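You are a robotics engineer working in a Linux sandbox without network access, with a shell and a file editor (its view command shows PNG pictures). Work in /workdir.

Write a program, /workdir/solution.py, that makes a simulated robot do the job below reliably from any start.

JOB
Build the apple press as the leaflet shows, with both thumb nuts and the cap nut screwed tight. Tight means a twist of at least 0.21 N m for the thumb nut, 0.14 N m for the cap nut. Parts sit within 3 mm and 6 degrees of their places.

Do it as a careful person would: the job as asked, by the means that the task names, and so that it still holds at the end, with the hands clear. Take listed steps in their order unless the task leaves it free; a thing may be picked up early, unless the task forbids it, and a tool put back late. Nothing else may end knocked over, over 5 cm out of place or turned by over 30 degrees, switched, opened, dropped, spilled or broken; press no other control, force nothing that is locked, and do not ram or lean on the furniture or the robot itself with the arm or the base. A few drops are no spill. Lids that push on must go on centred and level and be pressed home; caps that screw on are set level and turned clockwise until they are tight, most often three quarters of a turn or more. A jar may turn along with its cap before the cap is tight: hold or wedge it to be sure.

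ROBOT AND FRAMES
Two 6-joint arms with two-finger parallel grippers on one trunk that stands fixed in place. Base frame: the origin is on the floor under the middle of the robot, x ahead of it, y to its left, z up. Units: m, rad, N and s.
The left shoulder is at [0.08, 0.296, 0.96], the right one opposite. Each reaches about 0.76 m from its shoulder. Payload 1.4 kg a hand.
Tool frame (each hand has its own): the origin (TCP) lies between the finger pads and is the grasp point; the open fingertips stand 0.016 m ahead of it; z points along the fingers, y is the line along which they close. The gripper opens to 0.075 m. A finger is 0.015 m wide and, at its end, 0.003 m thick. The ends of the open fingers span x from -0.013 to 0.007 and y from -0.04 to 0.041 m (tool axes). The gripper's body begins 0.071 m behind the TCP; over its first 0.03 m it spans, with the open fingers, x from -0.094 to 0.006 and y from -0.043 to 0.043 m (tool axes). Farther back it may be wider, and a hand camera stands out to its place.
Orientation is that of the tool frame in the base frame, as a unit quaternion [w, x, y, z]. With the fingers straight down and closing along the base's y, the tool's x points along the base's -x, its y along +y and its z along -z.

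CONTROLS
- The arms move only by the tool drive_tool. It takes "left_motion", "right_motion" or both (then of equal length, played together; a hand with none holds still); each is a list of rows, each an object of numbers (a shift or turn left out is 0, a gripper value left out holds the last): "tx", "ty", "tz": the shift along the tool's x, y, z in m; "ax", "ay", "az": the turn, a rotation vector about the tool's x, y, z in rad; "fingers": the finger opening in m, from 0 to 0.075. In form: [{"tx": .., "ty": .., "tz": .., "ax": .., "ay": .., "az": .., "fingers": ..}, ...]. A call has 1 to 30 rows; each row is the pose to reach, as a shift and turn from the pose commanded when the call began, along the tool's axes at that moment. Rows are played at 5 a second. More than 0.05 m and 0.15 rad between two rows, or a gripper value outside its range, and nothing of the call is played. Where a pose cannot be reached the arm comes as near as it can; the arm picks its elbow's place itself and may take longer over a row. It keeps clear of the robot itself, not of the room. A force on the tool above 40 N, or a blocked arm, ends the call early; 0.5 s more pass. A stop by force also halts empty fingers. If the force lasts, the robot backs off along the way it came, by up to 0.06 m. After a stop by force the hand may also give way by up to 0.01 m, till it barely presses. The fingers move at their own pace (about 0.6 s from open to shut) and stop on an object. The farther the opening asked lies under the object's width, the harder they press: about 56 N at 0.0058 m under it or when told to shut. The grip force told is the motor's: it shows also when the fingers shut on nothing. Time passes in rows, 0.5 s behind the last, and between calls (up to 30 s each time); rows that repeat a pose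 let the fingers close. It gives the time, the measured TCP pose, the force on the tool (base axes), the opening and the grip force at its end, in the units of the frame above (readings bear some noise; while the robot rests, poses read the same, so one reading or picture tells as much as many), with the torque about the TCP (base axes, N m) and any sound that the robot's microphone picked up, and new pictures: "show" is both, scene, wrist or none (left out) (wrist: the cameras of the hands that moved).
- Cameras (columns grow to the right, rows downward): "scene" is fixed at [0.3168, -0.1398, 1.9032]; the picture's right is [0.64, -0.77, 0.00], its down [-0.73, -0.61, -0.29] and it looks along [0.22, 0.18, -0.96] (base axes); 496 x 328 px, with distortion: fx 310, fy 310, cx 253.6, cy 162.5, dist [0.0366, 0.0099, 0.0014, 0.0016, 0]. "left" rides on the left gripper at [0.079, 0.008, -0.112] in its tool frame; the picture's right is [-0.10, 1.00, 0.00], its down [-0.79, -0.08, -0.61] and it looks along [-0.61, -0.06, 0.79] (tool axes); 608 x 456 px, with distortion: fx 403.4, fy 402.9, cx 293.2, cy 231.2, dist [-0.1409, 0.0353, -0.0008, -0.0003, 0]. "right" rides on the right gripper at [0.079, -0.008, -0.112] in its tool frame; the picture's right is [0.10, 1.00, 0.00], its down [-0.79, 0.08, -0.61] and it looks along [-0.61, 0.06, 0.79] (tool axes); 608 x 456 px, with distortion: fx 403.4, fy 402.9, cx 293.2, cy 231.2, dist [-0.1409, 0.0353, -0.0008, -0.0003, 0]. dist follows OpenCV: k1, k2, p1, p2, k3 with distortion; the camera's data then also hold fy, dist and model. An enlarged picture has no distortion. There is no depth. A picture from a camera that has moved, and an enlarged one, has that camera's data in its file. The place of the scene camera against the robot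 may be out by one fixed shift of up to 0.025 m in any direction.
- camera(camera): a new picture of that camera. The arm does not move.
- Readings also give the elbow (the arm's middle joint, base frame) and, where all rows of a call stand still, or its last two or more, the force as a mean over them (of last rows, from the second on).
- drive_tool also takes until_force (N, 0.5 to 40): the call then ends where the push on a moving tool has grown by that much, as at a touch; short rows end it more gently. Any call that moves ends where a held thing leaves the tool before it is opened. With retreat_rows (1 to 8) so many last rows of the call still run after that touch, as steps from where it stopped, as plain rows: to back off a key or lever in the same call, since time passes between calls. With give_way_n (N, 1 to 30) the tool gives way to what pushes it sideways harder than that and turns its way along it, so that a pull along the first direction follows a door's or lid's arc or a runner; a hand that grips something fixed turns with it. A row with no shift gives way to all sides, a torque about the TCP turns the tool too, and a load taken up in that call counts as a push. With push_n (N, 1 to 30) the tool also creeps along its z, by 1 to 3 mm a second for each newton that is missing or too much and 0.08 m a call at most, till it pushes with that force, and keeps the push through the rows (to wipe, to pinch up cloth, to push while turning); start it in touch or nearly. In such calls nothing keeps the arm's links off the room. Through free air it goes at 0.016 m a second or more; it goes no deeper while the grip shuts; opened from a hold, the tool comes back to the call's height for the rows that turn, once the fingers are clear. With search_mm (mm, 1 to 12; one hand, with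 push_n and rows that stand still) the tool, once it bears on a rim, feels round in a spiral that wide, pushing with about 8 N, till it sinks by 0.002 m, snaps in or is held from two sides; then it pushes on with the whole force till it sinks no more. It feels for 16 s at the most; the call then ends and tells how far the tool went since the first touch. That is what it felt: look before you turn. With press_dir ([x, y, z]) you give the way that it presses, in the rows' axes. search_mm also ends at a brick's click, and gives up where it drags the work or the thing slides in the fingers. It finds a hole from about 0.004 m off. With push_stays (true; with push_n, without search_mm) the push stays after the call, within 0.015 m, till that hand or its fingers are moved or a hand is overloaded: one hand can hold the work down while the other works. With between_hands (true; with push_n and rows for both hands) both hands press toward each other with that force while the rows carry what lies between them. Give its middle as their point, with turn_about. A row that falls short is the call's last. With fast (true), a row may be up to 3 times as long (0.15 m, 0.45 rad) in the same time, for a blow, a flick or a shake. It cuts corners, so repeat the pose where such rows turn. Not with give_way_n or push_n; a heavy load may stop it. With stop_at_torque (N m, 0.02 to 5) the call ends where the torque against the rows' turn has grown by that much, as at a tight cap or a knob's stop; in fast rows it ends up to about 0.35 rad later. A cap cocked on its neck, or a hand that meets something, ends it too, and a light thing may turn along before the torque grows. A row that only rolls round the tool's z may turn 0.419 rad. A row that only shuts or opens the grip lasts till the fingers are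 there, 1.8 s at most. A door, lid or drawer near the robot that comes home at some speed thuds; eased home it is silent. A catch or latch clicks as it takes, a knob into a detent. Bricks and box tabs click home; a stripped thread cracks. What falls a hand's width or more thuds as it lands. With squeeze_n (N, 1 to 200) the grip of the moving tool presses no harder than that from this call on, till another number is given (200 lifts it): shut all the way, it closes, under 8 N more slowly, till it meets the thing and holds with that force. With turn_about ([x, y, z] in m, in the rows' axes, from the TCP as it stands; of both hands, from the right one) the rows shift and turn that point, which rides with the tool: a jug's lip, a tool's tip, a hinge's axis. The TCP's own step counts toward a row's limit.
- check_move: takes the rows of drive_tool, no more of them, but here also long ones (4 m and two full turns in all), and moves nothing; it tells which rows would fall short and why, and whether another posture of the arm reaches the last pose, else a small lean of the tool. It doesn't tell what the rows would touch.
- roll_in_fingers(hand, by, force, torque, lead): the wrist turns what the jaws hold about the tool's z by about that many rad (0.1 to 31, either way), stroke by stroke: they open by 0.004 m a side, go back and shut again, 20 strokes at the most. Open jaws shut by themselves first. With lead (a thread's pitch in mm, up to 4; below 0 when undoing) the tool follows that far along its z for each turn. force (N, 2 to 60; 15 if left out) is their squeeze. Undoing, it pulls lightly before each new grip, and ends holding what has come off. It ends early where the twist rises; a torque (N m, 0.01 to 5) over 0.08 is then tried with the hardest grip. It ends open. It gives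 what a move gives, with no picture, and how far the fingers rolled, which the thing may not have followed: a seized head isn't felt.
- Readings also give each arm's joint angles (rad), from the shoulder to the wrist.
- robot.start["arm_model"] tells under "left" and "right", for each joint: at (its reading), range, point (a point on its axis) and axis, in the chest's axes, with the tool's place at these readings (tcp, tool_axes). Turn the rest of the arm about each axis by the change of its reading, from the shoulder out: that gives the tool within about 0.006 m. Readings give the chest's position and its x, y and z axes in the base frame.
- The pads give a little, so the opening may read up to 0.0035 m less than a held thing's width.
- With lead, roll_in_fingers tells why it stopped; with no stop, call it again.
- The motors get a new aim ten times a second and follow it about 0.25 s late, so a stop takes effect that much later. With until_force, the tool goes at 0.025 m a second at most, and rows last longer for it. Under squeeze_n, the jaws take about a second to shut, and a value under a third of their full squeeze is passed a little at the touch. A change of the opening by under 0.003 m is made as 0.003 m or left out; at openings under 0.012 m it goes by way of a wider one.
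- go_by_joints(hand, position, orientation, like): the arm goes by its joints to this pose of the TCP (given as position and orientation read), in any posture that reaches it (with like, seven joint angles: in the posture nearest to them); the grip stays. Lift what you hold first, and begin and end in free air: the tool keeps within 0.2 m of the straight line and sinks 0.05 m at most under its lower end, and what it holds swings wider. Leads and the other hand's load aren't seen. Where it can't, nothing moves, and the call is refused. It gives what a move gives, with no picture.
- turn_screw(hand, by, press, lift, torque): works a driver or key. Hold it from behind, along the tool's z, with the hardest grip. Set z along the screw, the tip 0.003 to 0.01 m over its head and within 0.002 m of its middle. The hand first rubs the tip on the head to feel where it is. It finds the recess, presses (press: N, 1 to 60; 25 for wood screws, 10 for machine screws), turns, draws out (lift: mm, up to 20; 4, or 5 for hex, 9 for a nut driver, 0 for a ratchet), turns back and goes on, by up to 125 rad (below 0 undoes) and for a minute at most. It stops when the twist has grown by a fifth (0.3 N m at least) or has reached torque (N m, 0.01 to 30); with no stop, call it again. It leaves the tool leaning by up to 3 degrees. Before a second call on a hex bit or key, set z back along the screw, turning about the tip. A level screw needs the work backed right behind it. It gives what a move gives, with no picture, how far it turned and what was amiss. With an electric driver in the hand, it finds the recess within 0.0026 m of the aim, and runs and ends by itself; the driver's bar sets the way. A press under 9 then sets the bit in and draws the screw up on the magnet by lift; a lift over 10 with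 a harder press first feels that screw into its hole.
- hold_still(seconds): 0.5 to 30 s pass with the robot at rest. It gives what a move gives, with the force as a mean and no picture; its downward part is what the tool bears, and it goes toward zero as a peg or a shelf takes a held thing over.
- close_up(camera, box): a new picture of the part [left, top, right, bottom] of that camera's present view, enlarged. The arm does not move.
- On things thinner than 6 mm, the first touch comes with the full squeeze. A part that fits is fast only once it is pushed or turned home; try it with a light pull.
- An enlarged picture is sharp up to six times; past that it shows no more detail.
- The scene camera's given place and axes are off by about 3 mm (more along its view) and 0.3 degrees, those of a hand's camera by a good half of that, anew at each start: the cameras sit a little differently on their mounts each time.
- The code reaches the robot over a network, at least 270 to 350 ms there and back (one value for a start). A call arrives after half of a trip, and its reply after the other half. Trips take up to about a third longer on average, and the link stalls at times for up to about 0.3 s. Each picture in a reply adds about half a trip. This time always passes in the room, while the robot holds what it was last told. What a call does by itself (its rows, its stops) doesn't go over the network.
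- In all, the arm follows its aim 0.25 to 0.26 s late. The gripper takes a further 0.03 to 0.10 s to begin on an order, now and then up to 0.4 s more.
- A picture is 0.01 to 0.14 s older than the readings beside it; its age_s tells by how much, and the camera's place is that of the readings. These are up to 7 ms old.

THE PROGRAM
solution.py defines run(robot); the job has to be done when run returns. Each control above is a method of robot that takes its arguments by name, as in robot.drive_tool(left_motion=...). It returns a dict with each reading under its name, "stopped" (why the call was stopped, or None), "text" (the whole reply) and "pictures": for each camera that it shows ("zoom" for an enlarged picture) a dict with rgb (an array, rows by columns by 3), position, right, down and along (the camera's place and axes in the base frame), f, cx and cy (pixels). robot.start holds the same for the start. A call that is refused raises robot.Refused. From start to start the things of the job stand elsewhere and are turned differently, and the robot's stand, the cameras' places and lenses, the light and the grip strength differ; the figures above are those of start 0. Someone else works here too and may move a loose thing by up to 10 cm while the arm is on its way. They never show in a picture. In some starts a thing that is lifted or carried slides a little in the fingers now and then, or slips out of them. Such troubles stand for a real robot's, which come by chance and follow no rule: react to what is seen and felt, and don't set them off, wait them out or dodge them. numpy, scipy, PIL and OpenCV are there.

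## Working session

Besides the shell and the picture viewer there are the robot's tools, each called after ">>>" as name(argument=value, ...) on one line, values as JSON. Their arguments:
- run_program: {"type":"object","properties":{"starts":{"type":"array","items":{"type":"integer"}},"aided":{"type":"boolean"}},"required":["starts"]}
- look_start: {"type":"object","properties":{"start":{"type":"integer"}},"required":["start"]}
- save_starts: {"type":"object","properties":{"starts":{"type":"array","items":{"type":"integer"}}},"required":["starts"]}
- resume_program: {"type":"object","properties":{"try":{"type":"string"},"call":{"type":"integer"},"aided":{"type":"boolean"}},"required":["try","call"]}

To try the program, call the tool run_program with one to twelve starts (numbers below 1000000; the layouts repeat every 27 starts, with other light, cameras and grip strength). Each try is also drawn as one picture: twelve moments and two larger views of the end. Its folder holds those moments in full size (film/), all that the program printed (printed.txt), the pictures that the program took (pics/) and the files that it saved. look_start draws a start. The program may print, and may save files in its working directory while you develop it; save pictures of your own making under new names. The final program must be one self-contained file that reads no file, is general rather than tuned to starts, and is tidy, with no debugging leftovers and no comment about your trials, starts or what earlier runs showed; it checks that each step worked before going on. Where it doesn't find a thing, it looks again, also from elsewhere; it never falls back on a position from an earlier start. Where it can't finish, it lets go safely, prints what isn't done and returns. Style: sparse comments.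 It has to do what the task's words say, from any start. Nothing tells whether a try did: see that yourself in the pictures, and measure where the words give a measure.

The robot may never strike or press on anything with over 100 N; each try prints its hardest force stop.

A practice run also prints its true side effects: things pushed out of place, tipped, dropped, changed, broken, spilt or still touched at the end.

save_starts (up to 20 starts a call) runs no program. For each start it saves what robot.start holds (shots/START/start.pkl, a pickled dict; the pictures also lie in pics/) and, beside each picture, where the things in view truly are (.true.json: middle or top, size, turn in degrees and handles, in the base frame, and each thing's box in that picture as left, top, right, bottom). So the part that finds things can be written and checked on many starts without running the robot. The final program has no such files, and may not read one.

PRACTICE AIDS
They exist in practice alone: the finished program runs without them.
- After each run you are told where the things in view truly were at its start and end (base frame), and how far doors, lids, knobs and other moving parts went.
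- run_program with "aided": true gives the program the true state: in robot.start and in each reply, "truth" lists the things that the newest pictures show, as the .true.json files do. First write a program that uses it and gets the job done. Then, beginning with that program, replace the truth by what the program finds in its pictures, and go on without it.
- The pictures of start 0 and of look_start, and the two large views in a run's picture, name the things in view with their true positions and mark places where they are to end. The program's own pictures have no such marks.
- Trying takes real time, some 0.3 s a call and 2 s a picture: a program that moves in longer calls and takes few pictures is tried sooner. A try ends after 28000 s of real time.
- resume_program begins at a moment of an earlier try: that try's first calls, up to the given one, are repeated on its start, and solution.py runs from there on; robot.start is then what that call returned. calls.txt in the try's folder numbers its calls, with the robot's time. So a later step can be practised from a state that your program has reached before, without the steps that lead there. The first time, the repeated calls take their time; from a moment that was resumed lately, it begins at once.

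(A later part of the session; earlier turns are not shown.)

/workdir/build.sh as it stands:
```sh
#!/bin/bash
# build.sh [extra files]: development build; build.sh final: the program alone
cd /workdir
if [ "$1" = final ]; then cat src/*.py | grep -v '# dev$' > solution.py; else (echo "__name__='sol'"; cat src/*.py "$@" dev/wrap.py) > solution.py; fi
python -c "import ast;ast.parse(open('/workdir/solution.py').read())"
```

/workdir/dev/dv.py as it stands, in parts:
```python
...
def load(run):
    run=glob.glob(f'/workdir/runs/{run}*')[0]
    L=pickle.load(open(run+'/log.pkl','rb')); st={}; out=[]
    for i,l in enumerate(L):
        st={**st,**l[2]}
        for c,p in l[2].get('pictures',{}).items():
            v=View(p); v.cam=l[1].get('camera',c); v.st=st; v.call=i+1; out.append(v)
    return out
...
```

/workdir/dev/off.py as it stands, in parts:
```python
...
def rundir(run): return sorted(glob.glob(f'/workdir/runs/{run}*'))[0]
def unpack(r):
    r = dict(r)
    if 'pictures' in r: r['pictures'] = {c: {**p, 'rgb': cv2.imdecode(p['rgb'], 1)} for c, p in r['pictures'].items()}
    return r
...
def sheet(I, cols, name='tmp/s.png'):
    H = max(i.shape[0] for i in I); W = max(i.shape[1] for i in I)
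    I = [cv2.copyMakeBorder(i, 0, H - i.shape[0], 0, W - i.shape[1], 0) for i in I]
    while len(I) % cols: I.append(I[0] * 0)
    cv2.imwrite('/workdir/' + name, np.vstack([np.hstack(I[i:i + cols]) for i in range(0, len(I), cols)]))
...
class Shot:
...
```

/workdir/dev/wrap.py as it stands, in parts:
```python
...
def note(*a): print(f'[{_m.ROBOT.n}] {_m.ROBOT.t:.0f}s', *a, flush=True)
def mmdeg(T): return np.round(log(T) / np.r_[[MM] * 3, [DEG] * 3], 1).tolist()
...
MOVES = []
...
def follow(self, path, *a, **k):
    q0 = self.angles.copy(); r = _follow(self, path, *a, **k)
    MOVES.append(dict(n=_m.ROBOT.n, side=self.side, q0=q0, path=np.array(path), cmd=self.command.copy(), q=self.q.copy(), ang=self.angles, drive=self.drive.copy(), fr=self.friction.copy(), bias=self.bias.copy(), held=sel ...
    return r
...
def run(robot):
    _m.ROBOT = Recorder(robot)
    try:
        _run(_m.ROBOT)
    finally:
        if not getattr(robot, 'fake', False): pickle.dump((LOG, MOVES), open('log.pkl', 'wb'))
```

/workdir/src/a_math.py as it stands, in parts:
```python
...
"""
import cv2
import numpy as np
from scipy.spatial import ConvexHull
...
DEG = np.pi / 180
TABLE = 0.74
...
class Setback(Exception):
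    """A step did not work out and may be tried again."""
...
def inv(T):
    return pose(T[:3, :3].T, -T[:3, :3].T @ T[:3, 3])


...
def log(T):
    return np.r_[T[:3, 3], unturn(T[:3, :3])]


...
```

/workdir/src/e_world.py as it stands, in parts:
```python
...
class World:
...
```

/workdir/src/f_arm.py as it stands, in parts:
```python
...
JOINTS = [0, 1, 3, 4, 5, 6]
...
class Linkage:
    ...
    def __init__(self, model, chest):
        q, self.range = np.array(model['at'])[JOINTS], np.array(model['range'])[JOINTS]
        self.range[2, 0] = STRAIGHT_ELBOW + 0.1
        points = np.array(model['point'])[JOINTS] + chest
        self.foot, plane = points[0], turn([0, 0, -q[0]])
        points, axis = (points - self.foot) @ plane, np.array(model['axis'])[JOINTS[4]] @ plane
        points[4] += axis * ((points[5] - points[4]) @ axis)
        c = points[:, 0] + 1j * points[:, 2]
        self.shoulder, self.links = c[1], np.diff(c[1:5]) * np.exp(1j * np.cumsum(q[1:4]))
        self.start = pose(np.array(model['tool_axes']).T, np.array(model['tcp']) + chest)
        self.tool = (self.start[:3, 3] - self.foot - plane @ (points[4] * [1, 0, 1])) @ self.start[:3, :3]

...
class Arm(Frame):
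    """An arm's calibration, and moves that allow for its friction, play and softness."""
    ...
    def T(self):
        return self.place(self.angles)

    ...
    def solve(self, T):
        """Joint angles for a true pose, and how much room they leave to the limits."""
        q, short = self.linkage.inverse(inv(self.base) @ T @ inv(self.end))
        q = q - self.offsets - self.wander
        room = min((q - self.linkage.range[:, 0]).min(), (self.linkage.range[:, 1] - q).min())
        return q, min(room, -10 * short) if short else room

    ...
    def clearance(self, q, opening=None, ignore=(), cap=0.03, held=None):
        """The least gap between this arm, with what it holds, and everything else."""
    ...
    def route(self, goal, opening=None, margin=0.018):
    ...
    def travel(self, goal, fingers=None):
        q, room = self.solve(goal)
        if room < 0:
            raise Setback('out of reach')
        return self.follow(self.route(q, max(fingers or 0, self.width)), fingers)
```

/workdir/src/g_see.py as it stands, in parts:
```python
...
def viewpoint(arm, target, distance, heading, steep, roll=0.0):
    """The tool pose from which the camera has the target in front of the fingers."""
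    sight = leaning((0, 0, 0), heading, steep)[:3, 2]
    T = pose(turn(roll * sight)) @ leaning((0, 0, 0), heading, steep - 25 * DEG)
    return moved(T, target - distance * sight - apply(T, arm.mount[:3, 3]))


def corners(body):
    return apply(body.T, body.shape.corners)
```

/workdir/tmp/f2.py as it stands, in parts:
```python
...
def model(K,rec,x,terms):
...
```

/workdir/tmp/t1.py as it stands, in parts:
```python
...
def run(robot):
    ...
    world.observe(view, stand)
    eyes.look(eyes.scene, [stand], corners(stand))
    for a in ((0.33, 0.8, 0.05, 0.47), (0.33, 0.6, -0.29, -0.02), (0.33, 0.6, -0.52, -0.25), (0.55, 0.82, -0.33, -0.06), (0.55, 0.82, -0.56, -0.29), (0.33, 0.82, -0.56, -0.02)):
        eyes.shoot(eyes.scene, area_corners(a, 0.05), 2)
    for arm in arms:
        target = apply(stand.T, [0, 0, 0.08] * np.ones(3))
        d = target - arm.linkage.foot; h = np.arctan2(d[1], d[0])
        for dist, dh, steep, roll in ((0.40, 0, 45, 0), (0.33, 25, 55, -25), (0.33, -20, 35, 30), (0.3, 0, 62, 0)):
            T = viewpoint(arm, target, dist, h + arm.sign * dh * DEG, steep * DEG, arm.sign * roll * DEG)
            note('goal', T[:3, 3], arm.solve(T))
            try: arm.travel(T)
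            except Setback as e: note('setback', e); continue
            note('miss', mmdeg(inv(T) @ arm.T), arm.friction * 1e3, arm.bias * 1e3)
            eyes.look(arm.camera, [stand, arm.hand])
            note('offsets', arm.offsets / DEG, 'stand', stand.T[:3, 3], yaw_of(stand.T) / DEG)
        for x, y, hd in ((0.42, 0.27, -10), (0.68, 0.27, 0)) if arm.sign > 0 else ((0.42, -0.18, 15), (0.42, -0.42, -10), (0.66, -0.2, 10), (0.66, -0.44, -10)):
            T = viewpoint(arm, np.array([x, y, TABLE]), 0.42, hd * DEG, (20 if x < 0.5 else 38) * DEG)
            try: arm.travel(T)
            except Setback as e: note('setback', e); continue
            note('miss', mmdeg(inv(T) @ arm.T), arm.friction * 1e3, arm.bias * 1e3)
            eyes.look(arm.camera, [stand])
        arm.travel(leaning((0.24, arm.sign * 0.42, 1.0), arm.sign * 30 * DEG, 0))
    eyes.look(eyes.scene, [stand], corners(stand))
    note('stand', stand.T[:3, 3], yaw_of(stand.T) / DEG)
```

>>> run_program(starts=[0,9], aided=true)

```text
start 0: the program ran to its end; ended at 48 s after 26 calls; force stops 0; side effects: none; picture: runs/014_start0/film.png
truly, at the start (base frame, m): press stand middle [0.566, 0.017, 0.846], turned -90.0 degrees; socket ring middle [0.656, -0.206, 0.75], turned -86.0 degrees; oak stave middle [0.45, 0.342, 0.805], turned -102.0 degrees; oak stave middle [0.518, 0.328, 0.805], turned -102.0 degrees; oak stave middle [0.44, 0.293, 0.805], turned -102.0 degrees; oak stave middle [0.508, 0.279, 0.805], turned -102.0 degrees; oak stave middle [0.498, 0.23, 0.805], turned -102.0 degrees; oak stave middle [0.43, 0.244, 0.805], turned -102.0 degrees; oak stave middle [0.42, 0.195, 0.805], turned -102.0 degrees; oak stave middle [0.488, 0.181, 0.805],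 turned -102.0 degrees; basket hoop middle [0.729, -0.4, 0.753], turned -85.0 degrees; pressing plate middle [0.449, -0.183, 0.774], turned -94.0 degrees; press beam middle [0.665, 0.283, 0.808], turned -116.0 degrees; hand wheel middle [0.438, -0.387, 0.747], turned -75.0 degrees; thumb nut middle [0.431, -0.091, 0.748], turned -86.0 degrees; thumb nut middle [0.533, -0.271, 0.748], turned -58.0 degrees
truly, at the end (base frame, m): press stand middle [0.566, 0.017, 0.846], turned -90.0 degrees; socket ring middle [0.656, -0.206, 0.75], turned -86.0 degrees; oak stave middle [0.45, 0.342, 0.805], turned -102.0 degrees; oak stave middle [0.518, 0.328, 0.805], turned -102.0 degrees; oak stave middle [0.44, 0.293, 0.805], turned -102.0 degrees; oak stave middle [0.508, 0.279, 0.805], turned -102.0 degrees; oak stave middle [0.498, 0.23, 0.805], turned -102.0 degrees; oak stave middle [0.43, 0.244, 0.805], turned -102.0 degrees; oak stave middle [0.42, 0.195, 0.805], turned -102.0 degrees; oak stave middle [0.488, 0.181, 0.805], turned -102.0 degrees; basket hoop middle [0.729, -0.4, 0.753], turned -85.0 degrees; pressing plate middle [0.449, -0.183, 0.774], turned -94.0 degrees; press beam middle [0.665, 0.283, 0.808], turned -116.0 degrees; hand wheel middle [0.438, -0.387, 0.747], turned -75.0 degrees; thumb nut middle [0.431, -0.091, 0.748], turned -86.0 degrees; thumb nut middle [0.533, -0.271, 0.748], turned -58.0 degrees
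 0.538  0.048]
[15] 21s   see left f403 stand: n=401 q=0.77 s=2.0 ok [0.1, -1.4, 0.1, 0.1, -0.0, 0.0] 0.12s
[15] 21s   see left f403 left hand: n=194 q=0.77 s=0.4 ok [0.0, 0.0, -0.0, 0.0, 0.0, 0.0] 0.02s
[15] 21s offsets [ 0.443  1.454 -2.023  5.884  1.316 -0.306] stand [0.565 0.013 0.74 ] -89.36160364045035
[16] 26s miss [-4.0, -1.5, -2.6, 0.2, -1.7, 0.2] [ 7.105 22.369 16.96  20.011  9.353  9.522] [-0.239 -2.31  -3.018  5.054  0.538  0.258]
[17] 26s   see left f403 stand: n=166 q=0.74 s=3.1 ok [-3.9, -1.1, -2.9, -0.2, 0.4, -0.1] 0.13s
[18] 29s miss [-13.4, -0.3, 4.3, 0.2, -3.4, -0.1] [ 7.029 25.103 16.96  20.011  9.335  9.5  ] [-0.043  4.073 -3.018  5.054  0.503  0.217]
[19] 29s   see left f403 stand: n=288 q=0.31 s=4.2 BAD [1.1, -3.5, -0.8, -0.2, 0.0, -0.1] 0.13s
[20] 34s goal [ 0.417 -0.068  1.024] (array([-1.118,  0.943,  0.228,  1.671,  1.389, -0.531]), np.float64(-0.13513900467119355))
[20] 34s setback out of reach
[20] 34s goal [ 0.421 -0.006  0.952] (array([-1.034,  1.131,  0.228,  1.276,  1.262, -1.179]), np.float64(-0.9545551041216571))
[20] 34s setback out of reach
[20] 34s goal [ 0.49  -0.049  0.989] (array([-0.914,  0.453,  1.638,  0.825,  1.357,  0.476]), np.float64(0.7107914615545605))
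[21] 38s miss [-9.6, -0.2, -5.1, 1.1, -1.5, 0.0] [ 6.    17.95  12.5    6.517  7.475 12.031] [ 0.    -3.225  0.    13.344  3.972  3.981]
[22] 38s   see right f403 stand: n=393 q=0.75 s=2.1 ok [-10.6, 18.1, 2.0, 0.3, 0.2, 1.3] 0.26s
[22] 38s   see right f403 right hand: n=187 q=0.78 s=1.7 ok [-1.4, 2.5, 0.5, -0.1, -0.0, -0.1] 0.06s
[22] 38s offsets [-0.84  -0.989  1.337  0.789  0.148 -1.465] stand [0.568 0.018 0.74 ] -89.11723231231655
[22] 38s goal [ 0.447 -0.049  0.919] (array([-1.088,  0.771,  1.488,  0.291,  1.258, -0.416]), np.float64(1.1480803877572705))
[23] 43s miss [8.6, 2.9, 9.0, 0.5, 2.3, -1.1] [ 4.338 12.273  8.127 10.538  8.292 12.129] [  2.793 -15.081   7.348   5.177   2.382   3.859]
[24] 43s   see right f403 stand: n=440 q=0.78 s=2.9 ok [-0.1, -1.0, 4.4, 0.4, 0.1, -0.4] 0.19s
[24] 43s   see right f403 right hand: n=187 q=0.78 s=1.6 ok [-0.0, 0.1, 0.1, -0.1, 0.0, -0.0] 0.02s
[24] 43s offsets [ 0.062 -0.309  0.173  0.046  1.613 -0.615] stand [0.572 0.021 0.74 ] -88.92176428447408
[24] 43s setback out of reach
[24] 43s setback out of reach
[24] 43s setback out of reach
[24] 43s setback out of reach
[26] 48s   see scene f1060 stand: n=698 q=0.74 s=0.4 ok [-0.0, 0.0, -0.0, -0.0, -0.0, -0.0] 0.05s
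[26] 48s stand [0.572 0.021 0.74 ] -88.91800980020923

start 9: the program crashed; ended at 22 s after 14 calls; force stops 0; side effects: none; picture: runs/014_start9/film.png
truly, at the start (base frame, m): press stand middle [0.609, 0.035, 0.846], turned -88.0 degrees; socket ring middle [0.658, -0.185, 0.75], turned -99.0 degrees; oak stave middle [0.45, 0.363, 0.805], turned -105.0 degrees; oak stave middle [0.518, 0.345, 0.805], turned -105.0 degrees; oak stave middle [0.437, 0.314, 0.805], turned -105.0 degrees; oak stave middle [0.505, 0.297, 0.805], turned -105.0 degrees; oak stave middle [0.492, 0.248, 0.805], turned -105.0 degrees; oak stave middle [0.425, 0.266, 0.805], turned -105.0 degrees; oak stave middle [0.412, 0.218, 0.805], turned -105.0 degrees; oak stave middle [0.48, 0.2, 0.805], turned -105.0 degrees; basket hoop middle [0.726, -0.355, 0.753], turned -79.0 degrees; pressing plate middle [0.448, -0.15, 0.774], turned -92.0 degrees; press beam middle [0.619, 0.369, 0.808], turned -87.0 degrees; hand wheel middle [0.438, -0.29, 0.747], turned -70.0 degrees; thumb nut middle [0.41, -0.06, 0.748], turned -61.0 degrees; thumb nut middle [0.542, -0.193, 0.748], turned -101.0 degrees
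truly, at the end (base frame, m): press stand middle [0.609, 0.035, 0.846], turned -88.0 degrees; socket ring middle [0.658, -0.185, 0.75], turned -99.0 degrees; oak stave middle [0.45, 0.363, 0.805], turned -105.0 degrees; oak stave middle [0.518, 0.345, 0.805], turned -105.0 degrees; oak stave middle [0.437, 0.314, 0.805], turned -105.0 degrees; oak stave middle [0.505, 0.297, 0.805], turned -105.0 degrees; oak stave middle [0.492, 0.248, 0.805], turned -105.0 degrees; oak stave middle [0.425, 0.266, 0.805], turned -105.0 degrees; oak stave middle [0.412, 0.218, 0.805], turned -105.0 degrees; oak stave middle [0.48, 0.2, 0.805], turned -105.0 degrees; basket hoop middle [0.726, -0.355, 0.753], turned -79.0 degrees; pressing plate middle [0.448, -0.15, 0.774], turned -92.0 degrees; press beam middle [0.619, 0.369, 0.808], turned -87.0 degrees; hand wheel middle [0.438, -0.29, 0.747], turned -70.0 degrees; thumb nut middle [0.41, -0.06, 0.748], turned -61.0 degrees; thumb nut middle [0.542, -0.193, 0.748], turned -101.0 degrees
64488113935
[9] 8s goal [0.474 0.049 0.952] (array([0.536, 0.433, 1.486, 0.653, 1.679, 0.776]), np.float64(0.8827915971771653))
[9] 8s setback no free way
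[9] 8s goal [0.538 0.101 0.99 ] (array([ 0.527,  1.06 ,  0.235,  1.576,  1.728, -0.813]), np.float64(-0.18043332406308565))
[9] 8s setback out of reach
[9] 8s goal [0.495 0.095 0.919] (array([ 0.469,  0.436,  1.619,  0.449,  1.589, -0.049]), np.float64(1.087243729510829))
[10] 13s miss [1.1, -0.5, 1.9, -0.2, 0.3, -0.1] [ 6.201 20.156 10.375 16.854 10.    10.401] [ 0.226 -6.704  6.44  -2.97   0.    -1.621]
[11] 13s   see left f403 stand: n=439 q=0.78 s=1.7 ok [-1.7, 1.5, 1.1, 0.3, 0.2, 0.2] 0.12s
[11] 13s   see left f403 left hand: n=194 q=0.81 s=0.3 ok [0.0, 0.0, -0.1, -0.0, -0.0, -0.0] 0.02s
[11] 13s offsets [-0.459 -0.396  0.437  0.527  0.18   2.991] stand [0.624 0.041 0.74 ] -87.5420783218204
[11] 13s setback out of reach
[12] 17s miss [-0.9, 0.6, -1.4, -0.1, -0.4, -0.1] [ 6.159 21.73  11.985 19.313 10.    10.352] [ 0.281 -4.06   3.817  0.063  0.    -1.683]
[13] 17s   see left f403 stand: n=464 q=0.80 s=4.3 ok [2.8, -8.1, -0.9, -0.5, -0.1, -0.2] 0.14s
[14] 22s goal [ 0.472 -0.05   1.023] (array([ 0.328,  1.362,  1.672, -0.127,  1.832,  0.824]), np.float64(-0.916755096527164))
[14] 22s setback out of reach
[14] 22s goal [0.479 0.013 0.951] (array([-0.848,  1.882,  4.814, -4.097,  1.339, -1.041]), np.float64(-2.5612900731783217))
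[14] 22s setback out of reach
[14] 22s goal [ 0.547 -0.036  0.988] (array([ 0.036,  1.503,  1.672, -0.341,  1.616,  1.363]), np.float64(-3.903128755673765))
[14] 22s setback out of reach
[14] 22s goal [ 0.504 -0.032  0.917] (array([ 0.273,  1.911,  1.672, -0.925,  2.017,  0.688]), np.float64(-0.22895426945809505))
[14] 22s setback out of reach
[14] 22s setback out of reach
[14] 22s setback out of reach
[14] 22s setback out of reach
[14] 22s setback out of reach
Traceback (most recent call last):
  File "solution.py", line 1186, in run
    _run(_m.ROBOT)
    ~~~~^^^^^^^^^^
  File "solution.py", line 1131, in run
    arm.travel(leaning((0.24, arm.sign * 0.42, 1.0), arm.sign * 30 * DEG, 0))
    ~~~~~~~~~~^^^^^^^^^^^^^^^^^^^^^^^^^^^^^^^^^^^^^^^^^^^^^^^^^^^^^^^^^^^^^^^
  File "solution.py", line 990, in travel
    raise Setback('out of reach')
sol.Setback: out of reach
```

```bash
cd /workdir && head -30 runs/014_start0/printed.txt | cut -c1-220; python - <<'E'
import pickle,numpy as np
np.set_printoptions(precision=4,suppress=True,linewidth=150)
st=pickle.load(open('shots/0/start.pkl','rb'))
for s in ('left','right'):
    m=st['arm_model'][s]
    for k in range(7): print(s,k,m['at'][k],np.array(m['range'][k]),np.array(m['point'][k]),np.array(m['axis'][k]))
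    print(m['tcp'],m['tool_axes'])
E
cat dev/kin.py
```

```text
[0] 0s   see scene f310 stand: n=228 q=0.73 s=2.2 ok [-2.3, 5.9, -23.8, -0.0, -0.4, -2.3] 0.15s
[1] 0s   see scene f1060 stand: n=694 q=0.74 s=2.7 ok [-0.5, -0.5, 3.3, -0.1, 0.0, -0.2] 0.05s
[7] 0s goal [0.422 0.094 1.024] (array([0.518, 0.438, 1.109, 1.245, 1.578, 0.019]), np.float64(0.2909979249682544))
[8] 7s miss [0.1, 0.7, 2.1, 0.1, 0.1, -0.2] [ 6.593 19.47  14.201 13.073 10.     9.621] [ 0.904 -0.808 -2.594  2.939  0.    -0.185]
[9] 7s   see left f403 stand: n=353 q=0.76 s=1.9 ok [31.0, 19.0, 22.7, 3.0, -4.1, 0.8] 0.35s
[9] 7s   see left f403 left hand: n=194 q=0.80 s=1.8 ok [0.3, 2.9, 0.6, -0.1, 0.2, -0.2] 0.07s
[9] 7s offsets [-0.302  0.539  0.977  2.307  1.051 -1.043] stand [0.572 0.015 0.74 ] -89.48616684204504
[9] 7s goal [0.431 0.031 0.952] (array([0.607, 0.29 , 1.67 , 0.523, 1.672, 0.878]), np.float64(1.0130747549523416))
[10] 11s miss [0.7, 0.7, 1.4, -0.4, 0.2, 0.0] [ 6.497 21.607 15.599 13.909  9.343  9.429] [ 0.728 -3.382 -0.877  1.225 -1.085 -0.425]
[11] 11s   see left f403 stand: n=384 q=0.78 s=2.0 ok [0.7, -3.4, 2.1, -0.1, -0.8, -0.4] 0.19s
[11] 11s   see left f403 left hand: n=194 q=0.79 s=1.2 ok [-0.0, 0.1, 0.0, 0.0, 0.0, 0.1] 0.03s
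[11] 11s offsets [-0.529  0.277  0.46   4.087  1.021 -1.197] stand [0.565 0.02  0.74 ] -89.49032714781879
[11] 11s goal [0.497 0.081 0.989] (array([ 0.588,  0.865,  0.547,  1.376,  1.692, -0.716]), np.float64(0.15957595315032913))
[12] 17s miss [-6.5, 3.7, 2.0, -1.1, -1.5, -0.1] [ 6.994 22.286 17.777 13.909  9.792  9.398] [ 0.061 -2.151 -4.689  1.225 -0.037 -0.372]
[13] 17s   see left f403 stand: n=379 q=0.78 s=2.7 ok [-1.4, 5.4, 1.8, 0.2, -0.1, -0.1] 0.13s
[13] 17s   see left f403 left hand: n=194 q=0.75 s=0.5 ok [0.0, 0.0, 0.0, 0.0, 0.0, 0.0] 0.02s
[13] 17s offsets [ 0.389  0.975 -0.904  5.142  1.432 -0.193] stand [0.564 0.014 0.74 ] -89.35269652610994
[13] 17s goal [0.454 0.077 0.918] (array([0.506, 0.298, 1.795, 0.315, 1.546, 0.026]), np.float64(1.2209506910181935))
[14] 21s miss [1.6, 0.4, -0.2, 0.0, 0.4, 0.0] [ 6.848 22.369 17.799 14.635  9.353  9.633] [ 0.319 -2.31  -4.649 -1.803  0.538  0.048]
[15] 21s   see left f403 stand: n=401 q=0.77 s=2.0 ok [0.1, -1.4, 0.1, 0.1, -0.0, 0.0] 0.12s
[15] 21s   see left f403 left hand: n=194 q=0.77 s=0.4 ok [0.0, 0.0, -0.0, 0.0, 0.0, 0.0] 0.02s
[15] 21s offsets [ 0.443  1.454 -2.023  5.884  1.316 -0.306] stand [0.565 0.013 0.74 ] -89.36160364045035
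[16] 26s miss [-4.0, -1.5, -2.6, 0.2, -1.7, 0.2] [ 7.105 22.369 16.96  20.011  9.353  9.522] [-0.239 -2.31  -3.018  5.054  0.538  0.258]
[17] 26s   see left f403 stand: n=166 q=0.74 s=3.1 ok [-3.9, -1.1, -2.9, -0.2, 0.4, -0.1] 0.13s
[18] 29s miss [-13.4, -0.3, 4.3, 0.2, -3.4, -0.1] [ 7.029 25.103 16.96  20.011  9.335  9.5  ] [-0.043  4.073 -3.018  5.054  0.503  0.217]
[19] 29s   see left f403 stand: n=288 q=0.31 s=4.2 BAD [1.1, -3.5, -0.8, -0.2, 0.0, -0.1] 0.13s
[20] 34s goal [ 0.417 -0.068  1.024] (array([-1.118,  0.943,  0.228,  1.671,  1.389, -0.531]), np.float64(-0.13513900467119355))
[20] 34s setback out of reach
[20] 34s goal [ 0.421 -0.006  0.952] (array([-1.034,  1.131,  0.228,  1.276,  1.262, -1.179]), np.float64(-0.9545551041216571))
[20] 34s setback out of reach
left 0 0.18169 [-2.5831  3.0194] [ 0.06    0.3    -0.0409] [ 0.  0. -1.]
left 1 0.09809 [-1.5359  2.0595] [0.0797 0.2964 0.    ] [0.1808 0.9835 0.    ]
left 2 0.0 [0. 0.] [0.0797 0.2964 0.    ] [0. 0. 0.]
left 3 1.6544 [0.0349 3.0543] [0.1051 0.2917 0.2627] [0.1808 0.9835 0.    ]
left 4 1.38352 [-1.5359  1.5359] [0.3528 0.2462 0.2775] [0.1808 0.9835 0.    ]
left 5 1.58005 [0.0349 3.1067] [0.392  0.239  0.2037] [ 0.9835 -0.1808  0.0056]
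left 6 0.18047 [-2.0595  2.0595] [0.3534 0.2464 0.1682] [-0.0071 -0.0081  0.9999]
[0.3104, 0.2475, 0.0369] [[-1.0, 0.0012, -0.0071], [0.0012, 1.0, 0.0081], [0.0071, 0.0081, -0.9999]]
right 0 -0.40387 [-2.5831  3.0194] [ 0.06   -0.3    -0.0409] [0. 0. 1.]
right 1 0.11153 [-1.5359  2.0595] [ 0.0784 -0.3078  0.    ] [0.393  0.9195 0.    ]
right 2 0.0 [0. 0.] [ 0.0784 -0.3078  0.    ] [0. 0. 0.]
right 3 1.64899 [0.0349 3.0543] [ 0.1054 -0.3194  0.2624] [0.393  0.9195 0.    ]
right 4 1.39731 [-1.5359  1.5359] [ 0.3371 -0.4184  0.2751] [0.393  0.9195 0.    ]
right 5 1.57341 [0.0349 3.1067] [ 0.3723 -0.4335  0.2004] [-0.9194  0.3929  0.0162]
right 6 -0.39375 [-2.0595  2.0595] [ 0.3354 -0.4178  0.1658] [-0.016   0.004  -0.9999]
[0.2893, -0.4168, 0.0355] [[-0.9998, 0.0101, 0.016], [0.0102, 0.9999, 0.0038], [-0.016, 0.004, -0.9999]]
import numpy as np
from scipy.spatial.transform import Rotation as Rot

def rv(v):
    v=np.asarray(v,float); a=np.linalg.norm(v)
    if a<1e-12: return np.eye(3)
    k=v/a; K=np.array([[0,-k[2],k[1]],[k[2],0,-k[0]],[-k[1],k[0],0]])
    return np.eye(3)+np.sin(a)*K+(1-np.cos(a))*K@K
def logr(R): return Rot.from_matrix(R).as_rotvec()
def T_of(R,p):
    T=np.eye(4);T[:3,:3]=R;T[:3,3]=p;return T
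def Rz(a): return rv([0,0,a])
def Ry(a): return rv([0,a,0])
DOWN=np.diag([-1.,1,-1])
def tool_R(az,pitch,roll=0):
    return Rz(az)@Ry(-pitch)@DOWN@Rz(roll)
IDX=[0,1,3,4,5,6]
class Kin:
    def __init__(s,m,chest):
        s.q0=np.array(m['at'])[IDX]; s.lim=np.array(m['range'])[IDX]
        s.pt=np.array(m['point'])[IDX]+chest; s.ax=np.array(m['axis'])[IDX]
        s.ax/=np.linalg.norm(s.ax,axis=1)[:,None]
        u,_,v=np.linalg.svd(np.array(m['tool_axes']).T)
        s.T0=T_of(u@v,np.array(m['tcp'])+chest)
    def fk(s,q,jac=False):
        R=np.eye(3);t=np.zeros(3);A=[];P=[]
        for i in range(6):
            A.append(R@s.ax[i]);P.append(R@s.pt[i]+t)
            r=rv(s.ax[i]*(q[i]-s.q0[i])); t=t+R@(s.pt[i]-r@s.pt[i]); R=R@r
        T=T_of(R,t)@s.T0
        if not jac: return T
        A=np.array(A);P=np.array(P)
        return T,np.vstack([np.cross(A,T[:3,3]-P).T,A.T]),P
    def ik(s,T,q=None,n=60,margin=0.0):
        q=s.q0.copy() if q is None else q.copy()
        W=np.array([1,1,1,.3,.3,.3])
        for _ in range(n):
            F,J,_=s.fk(q,True)
            e=np.r_[T[:3,3]-F[:3,3],logr(T[:3,:3]@F[:3,:3].T)]*W
            if np.abs(e).max()<1e-5: break
            J=J*W[:,None]
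            d=np.linalg.solve(J.T@J+(1e-5+0.05*e@e)*np.eye(6),J.T@e)
            d*=min(1,0.4/np.abs(d).max())
            q=np.clip(q+d,s.lim[:,0]+margin,s.lim[:,1]-margin)
        return q,np.linalg.norm(e)
```

```bash
cd /workdir && python - <<'E'
import re
p='src/f_arm.py'; s=open(p).read()
s=s.replace("""        q, self.range = np.array(model['at'])[JOINTS], np.array(model['range'])[JOINTS]
        self.range[2, 0]""","""        q, self.range = np.array(model['at'])[JOINTS], np.array(model['range'])[JOINTS]
        if model['axis'][0][2] > 0:
            mirror, zero = np.array([-1, 1, 1, 1, -1, -1]), np.array([0, 0, 0, 0, np.pi, 0])
            q, self.range = zero + mirror * q, np.sort(zero + mirror * self.range.T, 0).T
        self.range[2, 0]""")
open(p,'w').write(s)
E
./build.sh tmp/t1.py; python - <<'E'
exec(open('/workdir/dev/off.py').read())
for s in (0,9,5):
    r=Shot(s); w=World()
    for side in ('left','right'):
        a=Arm(w,r,side); print(side,a.q,np.array(r.start[side+'_joint angles'])[JOINTS],a.linkage.links,a.linkage.tool)
L,M=pickle.load(open(rundir('014_start0')+'/log.pkl','rb'))
for m in M[:6]:
    print(m['n'],len(m['path']),'goal',m['path'][-1],'step',m['path'][-1]-m['q0'],'\n   miss',(m['path'][-1]-m['ang'])*1e3,'cmd-q',(m['cmd']-m['q'])*1e3, 'rd',np.array(L[m['n']][2]['left_joint angles'])[JOINTS]-m['q'])
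E
```

```text
left [0.182 0.099 1.653 1.385 1.58  0.18 ] [0.182 0.098 1.655 1.384 1.58  0.18 ] [-0.  +0.264j -0.06+0.245j  0.  +0.074j] [ 0.044 -0.     0.166]
right [0.403 0.112 1.65  1.397 1.568 0.393] [-0.403  0.112  1.649  1.398  1.573 -0.394] [-0.  +0.264j -0.06+0.245j  0.  +0.074j] [0.044 0.    0.166]
left [0.123 0.022 1.736 1.377 1.57  0.121] [0.122 0.021 1.737 1.377 1.569 0.122] [ 0.  +0.264j -0.06+0.245j -0.  +0.074j] [ 0.044 -0.     0.166]
right [-0.814  0.386  1.289  1.458  1.582 -0.8  ] [0.815 0.386 1.292 1.457 1.56  0.799] [ 0.  +0.264j -0.06+0.245j -0.  +0.074j] [ 0.044 -0.     0.166]
left [-0.75   0.071  1.701  1.368  1.582 -0.744] [-0.749  0.07   1.702  1.367  1.583 -0.742] [ 0.  +0.264j -0.06+0.245j -0.  +0.074j] [0.044 0.    0.166]
right [-0.76   0.275  1.444  1.417  1.579 -0.748] [0.761 0.274 1.443 1.417 1.562 0.747] [ 0.  +0.264j -0.06+0.245j  0.  +0.074j] [0.044 0.    0.166]Traceback (most recent call last):
  File "<stdin>", line 6, in <module>
FileNotFoundError: [Errno 2] No such file or directory: '/workdir/runs/014_start0/log.pkl'
```

```bash
cd /workdir && ls runs/014_start0 runs/014_start9; tail -5 runs/014_start0/printed.txt; cat runs/014_start0/calls.txt | head -12 | cut -c1-250
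```

```text
runs/014_start0:
calls.txt
film
film.png
pics
printed.txt
solution.py

runs/014_start9:
calls.txt
film
film.png
pics
printed.txt
solution.py
[24] 43s setback out of reach
[24] 43s setback out of reach
[24] 43s setback out of reach
[26] 48s   see scene f1060 stand: n=698 q=0.74 s=0.4 ok [-0.0, 0.0, -0.0, -0.0, -0.0, -0.0] 0.05s
[26] 48s stand [0.572 0.021 0.74 ] -88.91800980020923
1 0.7 s close_up
2 1.3 s close_up
3 1.8 s close_up
4 2.3 s close_up
5 2.8 s close_up
6 3.3 s close_up
7 3.8 s close_up
8 7.0 s drive_tool
9 7.4 s camera
10 11.4 s drive_tool
11 11.7 s camera
12 17.0 s drive_tool
```

```bash
cd /workdir && sed -i "s/if not getattr(robot, 'fake', False): pickle.dump/if type(robot).__name__ != 'Fake': pickle.dump/" dev/wrap.py && cat >> src/g_see.py <<'E'
E
python - <<'E'
p='/workdir/src/g_see.py'; s=open(p).read()
s=s.replace('''def corners(body):''','''def go_and_see(arm, target, distance, steep, swing=0.0, roll=0.0, fingers=None):
    """Moves the camera to the free viewpoint nearest to the one asked for (angles in degrees)."""
    ahead = np.arctan2(*(target - arm.linkage.foot)[1::-1])
    choices = sorted(product((0, 0.04, -0.03, 0.08, 0.13), (0, 7, -7, 15, -15, 25, -25, 35), (0, 15, -15, 30, -30)),
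                     key=lambda c: (c[0] / 0.04) ** 2 + (c[1] / 10) ** 2 + (c[2] / 15) ** 2)
    tries = 0
    for far, lean, aside in choices:
        q, room = arm.solve(viewpoint(arm, target, distance + far, ahead + (swing + aside) * DEG,
                                      (steep + lean) * DEG, roll * DEG))
        if room > 0.15 and tries < 5 and arm.clearance(q, fingers) > 0.02:
            try:
                return arm.follow(arm.route(q, max(fingers or 0, arm.width)), fingers)
            except Setback:
                tries += 1
    raise Setback('no free viewpoint')


def corners(body):''')
open(p,'w').write(s)
p='/workdir/src/a_math.py'; s=open(p).read()
s=s.replace("import cv2\n","from itertools import product\n\nimport cv2\n")
open(p,'w').write(s)
p='/workdir/tmp/t1.py'; s=open(p).read()
s=s.replace('''            T = viewpoint(arm, target, dist, h + arm.sign * dh * DEG, steep * DEG, arm.sign * roll * DEG)
            note('goal', T[:3, 3], arm.solve(T))
            try: arm.travel(T)
            except Setback as e: note('setback', e); continue
            note('miss', mmdeg(inv(T) @ arm.T), arm.friction * 1e3, arm.bias * 1e3)''','''            try: go_and_see(arm, target, dist, steep, arm.sign * dh, arm.sign * roll)
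            except Setback as e: note('setback', e); continue
            note('miss', MOVES[-1]['dp'] * 1e3, arm.q)''')
s=s.replace('''            T = viewpoint(arm, np.array([x, y, TABLE]), 0.42, hd * DEG, (20 if x < 0.5 else 38) * DEG)
            try: arm.travel(T)
            except Setback as e: note('setback', e); continue
            note('miss', mmdeg(inv(T) @ arm.T), arm.friction * 1e3, arm.bias * 1e3)''','''            try: go_and_see(arm, np.array([x, y, TABLE]), 0.42, (20 if x < 0.5 else 38))
            except Setback as e: note('setback', e); continue
            note('miss', MOVES[-1]['dp'] * 1e3, arm.q)''')
open(p,'w').write(s)
E
./build.sh tmp/t1.py && echo built
```

```text
built
```

>>> run_program(starts=[0,9], aided=true)

```text
start 0: the program ran to its end; ended at 70 s after 38 calls; force stops 0; side effects: none; picture: runs/015_start0/film.png
truly, at the start (base frame, m): press stand middle [0.566, 0.017, 0.846], turned -90.0 degrees; socket ring middle [0.656, -0.206, 0.75], turned -86.0 degrees; oak stave middle [0.45, 0.342, 0.805], turned -102.0 degrees; oak stave middle [0.518, 0.328, 0.805], turned -102.0 degrees; oak stave middle [0.44, 0.293, 0.805], turned -102.0 degrees; oak stave middle [0.508, 0.279, 0.805], turned -102.0 degrees; oak stave middle [0.498, 0.23, 0.805], turned -102.0 degrees; oak stave middle [0.43, 0.244, 0.805], turned -102.0 degrees; oak stave middle [0.42, 0.195, 0.805], turned -102.0 degrees; oak stave middle [0.488, 0.181, 0.805], turned -102.0 degrees; basket hoop middle [0.729, -0.4, 0.753], turned -85.0 degrees; pressing plate middle [0.449, -0.183, 0.774], turned -94.0 degrees; press beam middle [0.665, 0.283, 0.808], turned -116.0 degrees; hand wheel middle [0.438, -0.387, 0.747],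 turned -75.0 degrees; thumb nut middle [0.431, -0.091, 0.748], turned -86.0 degrees; thumb nut middle [0.533, -0.271, 0.748], turned -58.0 degrees
truly, at the end (base frame, m): press stand middle [0.566, 0.017, 0.846], turned -90.0 degrees; socket ring middle [0.656, -0.206, 0.75], turned -86.0 degrees; oak stave middle [0.45, 0.342, 0.805], turned -102.0 degrees; oak stave middle [0.518, 0.328, 0.805], turned -102.0 degrees; oak stave middle [0.44, 0.293, 0.805], turned -102.0 degrees; oak stave middle [0.508, 0.279, 0.805], turned -102.0 degrees; oak stave middle [0.498, 0.23, 0.805], turned -102.0 degrees; oak stave middle [0.43, 0.244, 0.805], turned -102.0 degrees; oak stave middle [0.42, 0.195, 0.805], turned -102.0 degrees; oak stave middle [0.488, 0.181, 0.805], turned -102.0 degrees; basket hoop middle [0.729, -0.4, 0.753], turned -85.0 degrees; pressing plate middle [0.449, -0.183, 0.774], turned -94.0 degrees; press beam middle [0.665, 0.283, 0.808], turned -116.0 degrees; hand wheel middle [0.438, -0.387, 0.747], turned -75.0 degrees; thumb nut middle [0.431, -0.091, 0.748], turned -86.0 degrees; thumb nut middle [0.533, -0.271, 0.748], turned -58.0 degrees
0.172] [0.059 0.474 1.305 0.927 1.549 0.035]
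[19] 29s   see left f403 stand: n=359 q=0.75 s=3.2 ok [-3.0, -0.8, -1.3, 0.1, 0.4, 0.1] 0.13s
[21] 37s miss [ 1.138  2.01  -1.096] [-0.583  0.481  1.052  1.26   1.564 -0.016]
[22] 37s   see right f403 stand: n=352 q=0.80 s=2.4 ok [-14.2, 22.5, 4.4, 0.5, 0.2, 1.2] 0.24s
[22] 37s   see right f403 right hand: n=187 q=0.77 s=1.5 ok [-0.9, 2.3, 0.7, -0.1, -0.1, 0.0] 0.05s
[22] 37s offsets [-0.293 -1.15   1.72   1.055  0.066 -0.977] stand [0.566 0.018 0.74 ] -89.07839713969388
[23] 42s miss [-0.205 -0.212 -2.271] [-0.638  0.383  1.553  0.619  1.477 -0.811]
[24] 42s   see right f403 stand: n=384 q=0.80 s=1.4 ok [4.3, -1.3, -1.1, 0.2, -0.6, -0.4] 0.14s
[24] 42s   see right f403 right hand: n=187 q=0.80 s=0.6 ok [0.0, 0.0, 0.0, -0.0, 0.1, -0.0] 0.03s
[24] 42s offsets [-0.144 -1.423  1.284  0.911  0.375 -0.96 ] stand [0.566 0.018 0.74 ] -89.07355694014137
[25] 47s miss [-1.756 -2.05   0.022] [-0.602  0.628  1.046  1.067  1.467  0.778]
[26] 47s   see right f403 stand: n=387 q=0.79 s=2.1 ok [1.1, 1.7, 0.9, 0.2, 0.2, 0.2] 0.14s
[26] 47s   see right f403 right hand: n=187 q=0.79 s=1.3 ok [-0.0, -0.0, 0.0, 0.0, -0.0, -0.0] 0.02s
[26] 47s offsets [-0.434 -0.868  0.36   1.404  0.118 -1.239] stand [0.567 0.02  0.74 ] -89.03441689455343
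[27] 51s miss [-0.303  0.677  0.388] [-0.562  0.37   1.704  0.408  1.567  0.012]
[28] 51s   see right f403 stand: n=422 q=0.78 s=2.9 ok [-1.8, -0.6, 0.8, 0.1, 0.1, 0.1] 0.13s
[28] 51s   see right f403 right hand: n=187 q=0.80 s=0.4 ok [-0.0, 0.0, 0.0, -0.0, -0.0, -0.0] 0.02s
[28] 51s offsets [-0.353 -0.434 -0.375  1.706  0.312 -1.216] stand [0.568 0.02  0.74 ] -89.01904027005286
[29] 55s miss [-3.027 -1.095  1.577] [-0.328  0.216  1.575  1.304  1.58   0.009]
[30] 55s   see right f403 stand: n=209 q=0.80 s=1.7 ok [-2.4, -3.0, -1.4, -0.2, 0.2, 0.2] 0.11s
[31] 58s miss [ 1.071  0.008 -2.684] [0.304 0.228 1.598 1.279 1.57  0.001]
[32] 58s   see right f403 stand: n=3 q=0.00 s=0.0 BAD [0.0, 0.0, 0.0, 0.0, 0.0, 0.0] 0.01s
[33] 62s miss [-1.133 -0.371 -0.697] [-0.175  0.477  1.323  0.989  1.574  0.022]
[34] 62s   see right f403 stand: n=505 q=0.77 s=2.7 ok [-0.8, 1.7, 1.5, 0.4, -0.2, -0.0] 0.14s
[35] 66s miss [-0.873 -0.945 -0.907] [0.217 0.496 1.29  0.999 1.556 0.004]
[36] 66s   see right f403 stand: n=0 q=0.00 s=0.0 BAD [0.0, 0.0, 0.0, 0.0, 0.0, 0.0] 0.00s
[38] 69s   see scene f1060 stand: n=698 q=0.74 s=0.4 ok [-0.0, 0.0, 0.0, -0.0, -0.0, -0.0] 0.04s
[38] 69s stand [0.568 0.022 0.74 ] -88.9961473866406

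start 9: the program ran to its end; ended at 72 s after 38 calls; force stops 0; side effects: none; picture: runs/015_start9/film.png
truly, at the start (base frame, m): press stand middle [0.609, 0.035, 0.846], turned -88.0 degrees; socket ring middle [0.658, -0.185, 0.75], turned -99.0 degrees; oak stave middle [0.45, 0.363, 0.805], turned -105.0 degrees; oak stave middle [0.518, 0.345, 0.805], turned -105.0 degrees; oak stave middle [0.437, 0.314, 0.805], turned -105.0 degrees; oak stave middle [0.505, 0.297, 0.805], turned -105.0 degrees; oak stave middle [0.492, 0.248, 0.805], turned -105.0 degrees; oak stave middle [0.425, 0.266, 0.805], turned -105.0 degrees; oak stave middle [0.412, 0.218, 0.805], turned -105.0 degrees; oak stave middle [0.48, 0.2, 0.805], turned -105.0 degrees; basket hoop middle [0.726, -0.355, 0.753], turned -79.0 degrees; pressing plate middle [0.448, -0.15, 0.774], turned -92.0 degrees; press beam middle [0.619, 0.369, 0.808], turned -87.0 degrees; hand wheel middle [0.438, -0.29, 0.747], turned -70.0 degrees; thumb nut middle [0.41, -0.06, 0.748], turned -61.0 degrees; thumb nut middle [0.542, -0.193, 0.748], turned -101.0 degrees
truly, at the end (base frame, m): press stand middle [0.609, 0.035, 0.846], turned -88.0 degrees; socket ring middle [0.658, -0.185, 0.75], turned -99.0 degrees; oak stave middle [0.45, 0.363, 0.805], turned -105.0 degrees; oak stave middle [0.518, 0.345, 0.805], turned -105.0 degrees; oak stave middle [0.437, 0.314, 0.805], turned -105.0 degrees; oak stave middle [0.505, 0.297, 0.805], turned -105.0 degrees; oak stave middle [0.492, 0.248, 0.805], turned -105.0 degrees; oak stave middle [0.425, 0.266, 0.805], turned -105.0 degrees; oak stave middle [0.412, 0.218, 0.805], turned -105.0 degrees; oak stave middle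 [0.48, 0.2, 0.805], turned -105.0 degrees; basket hoop middle [0.726, -0.355, 0.753], turned -79.0 degrees; pressing plate middle [0.448, -0.15, 0.774], turned -92.0 degrees; press beam middle [0.619, 0.369, 0.808], turned -87.0 degrees; hand wheel middle [0.438, -0.29, 0.747], turned -70.0 degrees; thumb nut middle [0.542, -0.193, 0.748], turned -101.0 degrees; cap nut middle [0.537, -0.275, 0.751], turned -85.0 degrees
7  0.499  1.295  1.022  1.559 -0.079]
[19] 29s   see left f403 stand: n=441 q=0.77 s=1.3 ok [0.1, 0.0, 0.5, 0.1, 0.1, -0.0] 0.14s
[21] 37s miss [-1.642 -0.94  -2.849] [-0.545  0.491  1.164  1.024  1.558 -0.019]
[22] 37s   see right f403 stand: n=348 q=0.78 s=2.2 ok [-10.6, 14.2, 14.8, 3.6, -1.9, 1.6] 0.31s
[22] 37s   see right f403 right hand: n=187 q=0.79 s=2.0 ok [-3.2, 0.8, -0.3, -0.1, -0.1, 0.1] 0.07s
[22] 37s offsets [ 1.273  0.28   0.431  0.938  1.466 -1.008] stand [0.627 0.033 0.74 ] -87.49148270645028
[23] 41s miss [-0.556 -0.837 -0.249] [-0.656  0.608  1.209  0.738  1.41  -0.82 ]
[24] 41s   see right f403 stand: n=390 q=0.79 s=2.0 ok [-0.3, 2.7, 2.8, 0.9, 0.5, -0.2] 0.16s
[24] 41s   see right f403 right hand: n=187 q=0.82 s=1.1 ok [-0.1, -0.0, 0.1, -0.0, -0.0, -0.0] 0.03s
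[24] 41s offsets [ 1.701  0.718 -0.298  1.592  2.852 -0.707] stand [0.626 0.033 0.74 ] -87.52502033015274
[25] 47s miss [0.372 1.196 2.383] [-0.599  0.834  0.562  1.302  1.417  0.794]
[26] 47s   see right f403 stand: n=363 q=0.78 s=2.5 ok [3.8, 0.7, -1.3, -0.1, -0.3, -0.0] 0.14s
[26] 47s   see right f403 right hand: n=187 q=0.78 s=0.7 ok [-0.0, -0.0, 0.0, 0.0, -0.0, -0.0] 0.03s
[26] 47s offsets [ 1.311  0.116 -0.423  2.369  2.892 -1.055] stand [0.625 0.033 0.74 ] -87.60452703834791
[27] 51s miss [-0.636 -0.907 -5.   ] [-0.58   0.58   1.414  0.477  1.499  0.01 ]
[28] 51s   see right f403 stand: n=439 q=0.77 s=2.4 ok [-0.4, 0.8, 1.6, 0.3, -0.0, -0.0] 0.12s
[28] 51s   see right f403 right hand: n=187 q=0.78 s=0.4 ok [-0.0, -0.0, 0.0, -0.0, -0.0, -0.0] 0.02s
[28] 51s offsets [ 1.02   0.162 -0.387  2.518  2.858 -1.393] stand [0.623 0.034 0.74 ] -87.66767703126531
[29] 55s miss [-3.145 -1.011  1.844] [-0.385  0.115  1.584  1.371  1.52  -0.017]
[30] 55s   see right f403 stand: n=184 q=0.79 s=2.7 ok [-3.4, -4.7, -3.6, -0.3, 0.2, 0.3] 0.13s
[31] 59s miss [0.436 0.296 2.956] [0.273 0.1   1.614 1.349 1.528 0.013]
[32] 59s   see right f403 stand: n=37 q=0.79 s=1.4 ok [1.9, 0.3, -0.2, 0.1, -0.2, -0.1] 0.09s
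[33] 63s miss [ 3.328  1.413 -0.727] [-0.214  0.715  0.845  1.306  1.519  0.017]
[34] 63s   see right f403 stand: n=486 q=0.76 s=1.9 ok [0.6, -0.2, -1.0, -0.0, -0.2, -0.0] 0.03s
[35] 67s miss [ 0.264 -1.069  1.099] [0.191 0.75  0.782 1.347 1.508 0.025]
[36] 67s   see right f403 stand: n=0 q=0.00 s=0.0 BAD [0.0, 0.0, 0.0, 0.0, 0.0, 0.0] 0.00s
[38] 71s   see scene f973 stand: n=564 q=0.81 s=0.4 ok [-0.3, -0.1, 0.2, -0.0, 0.0, -0.0] 0.04s
[38] 71s stand [0.622 0.036 0.74 ] -87.75202481273725
```

```bash
cd /workdir && cat > tmp/pics.py <<'E'
import sys
exec(open('/workdir/dev/off.py').read())
L,M=pickle.load(open(rundir(sys.argv[1])+'/log.pkl','rb'))
P={i:list(l[2]['pictures'].items())[0] for i,l in enumerate(L) if l[2].get('pictures')}
if len(sys.argv)==2: print([(i,L[i][1].get('camera'),round(p['f'])) for i,(c,p) in P.items()]); sys.exit()
ids=[]
for part in sys.argv[2].split(','):
    if '-' in part: a,b=part.split('-'); ids+=[i for i in range(int(a),int(b)+1) if i in P]
    else: ids.append(int(part))
cols=int(sys.argv[3]); sc=float(sys.argv[4]); gam=float(sys.argv[5]) if len(sys.argv)>5 else 0.75
I=[]
for i in ids:
    c,p=P[i]; im=cv2.imdecode(p['rgb'],1)[:,:,::-1]; o=(255*(im/255.)**gam).astype(np.uint8)
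    o=cv2.resize(o,None,fx=sc,fy=sc,interpolation=cv2.INTER_AREA if sc<1 else cv2.INTER_CUBIC)
    cv2.putText(o,f'{i} {L[i][1].get("camera")}',(4,14),0,0.5,(0,255,255),1); I.append(o)
sheet(I,cols)
E
python tmp/pics.py 015_start9 2-7,17,19,30,32,34,36 4 0.7 && echo ok
```

```text
ok
```

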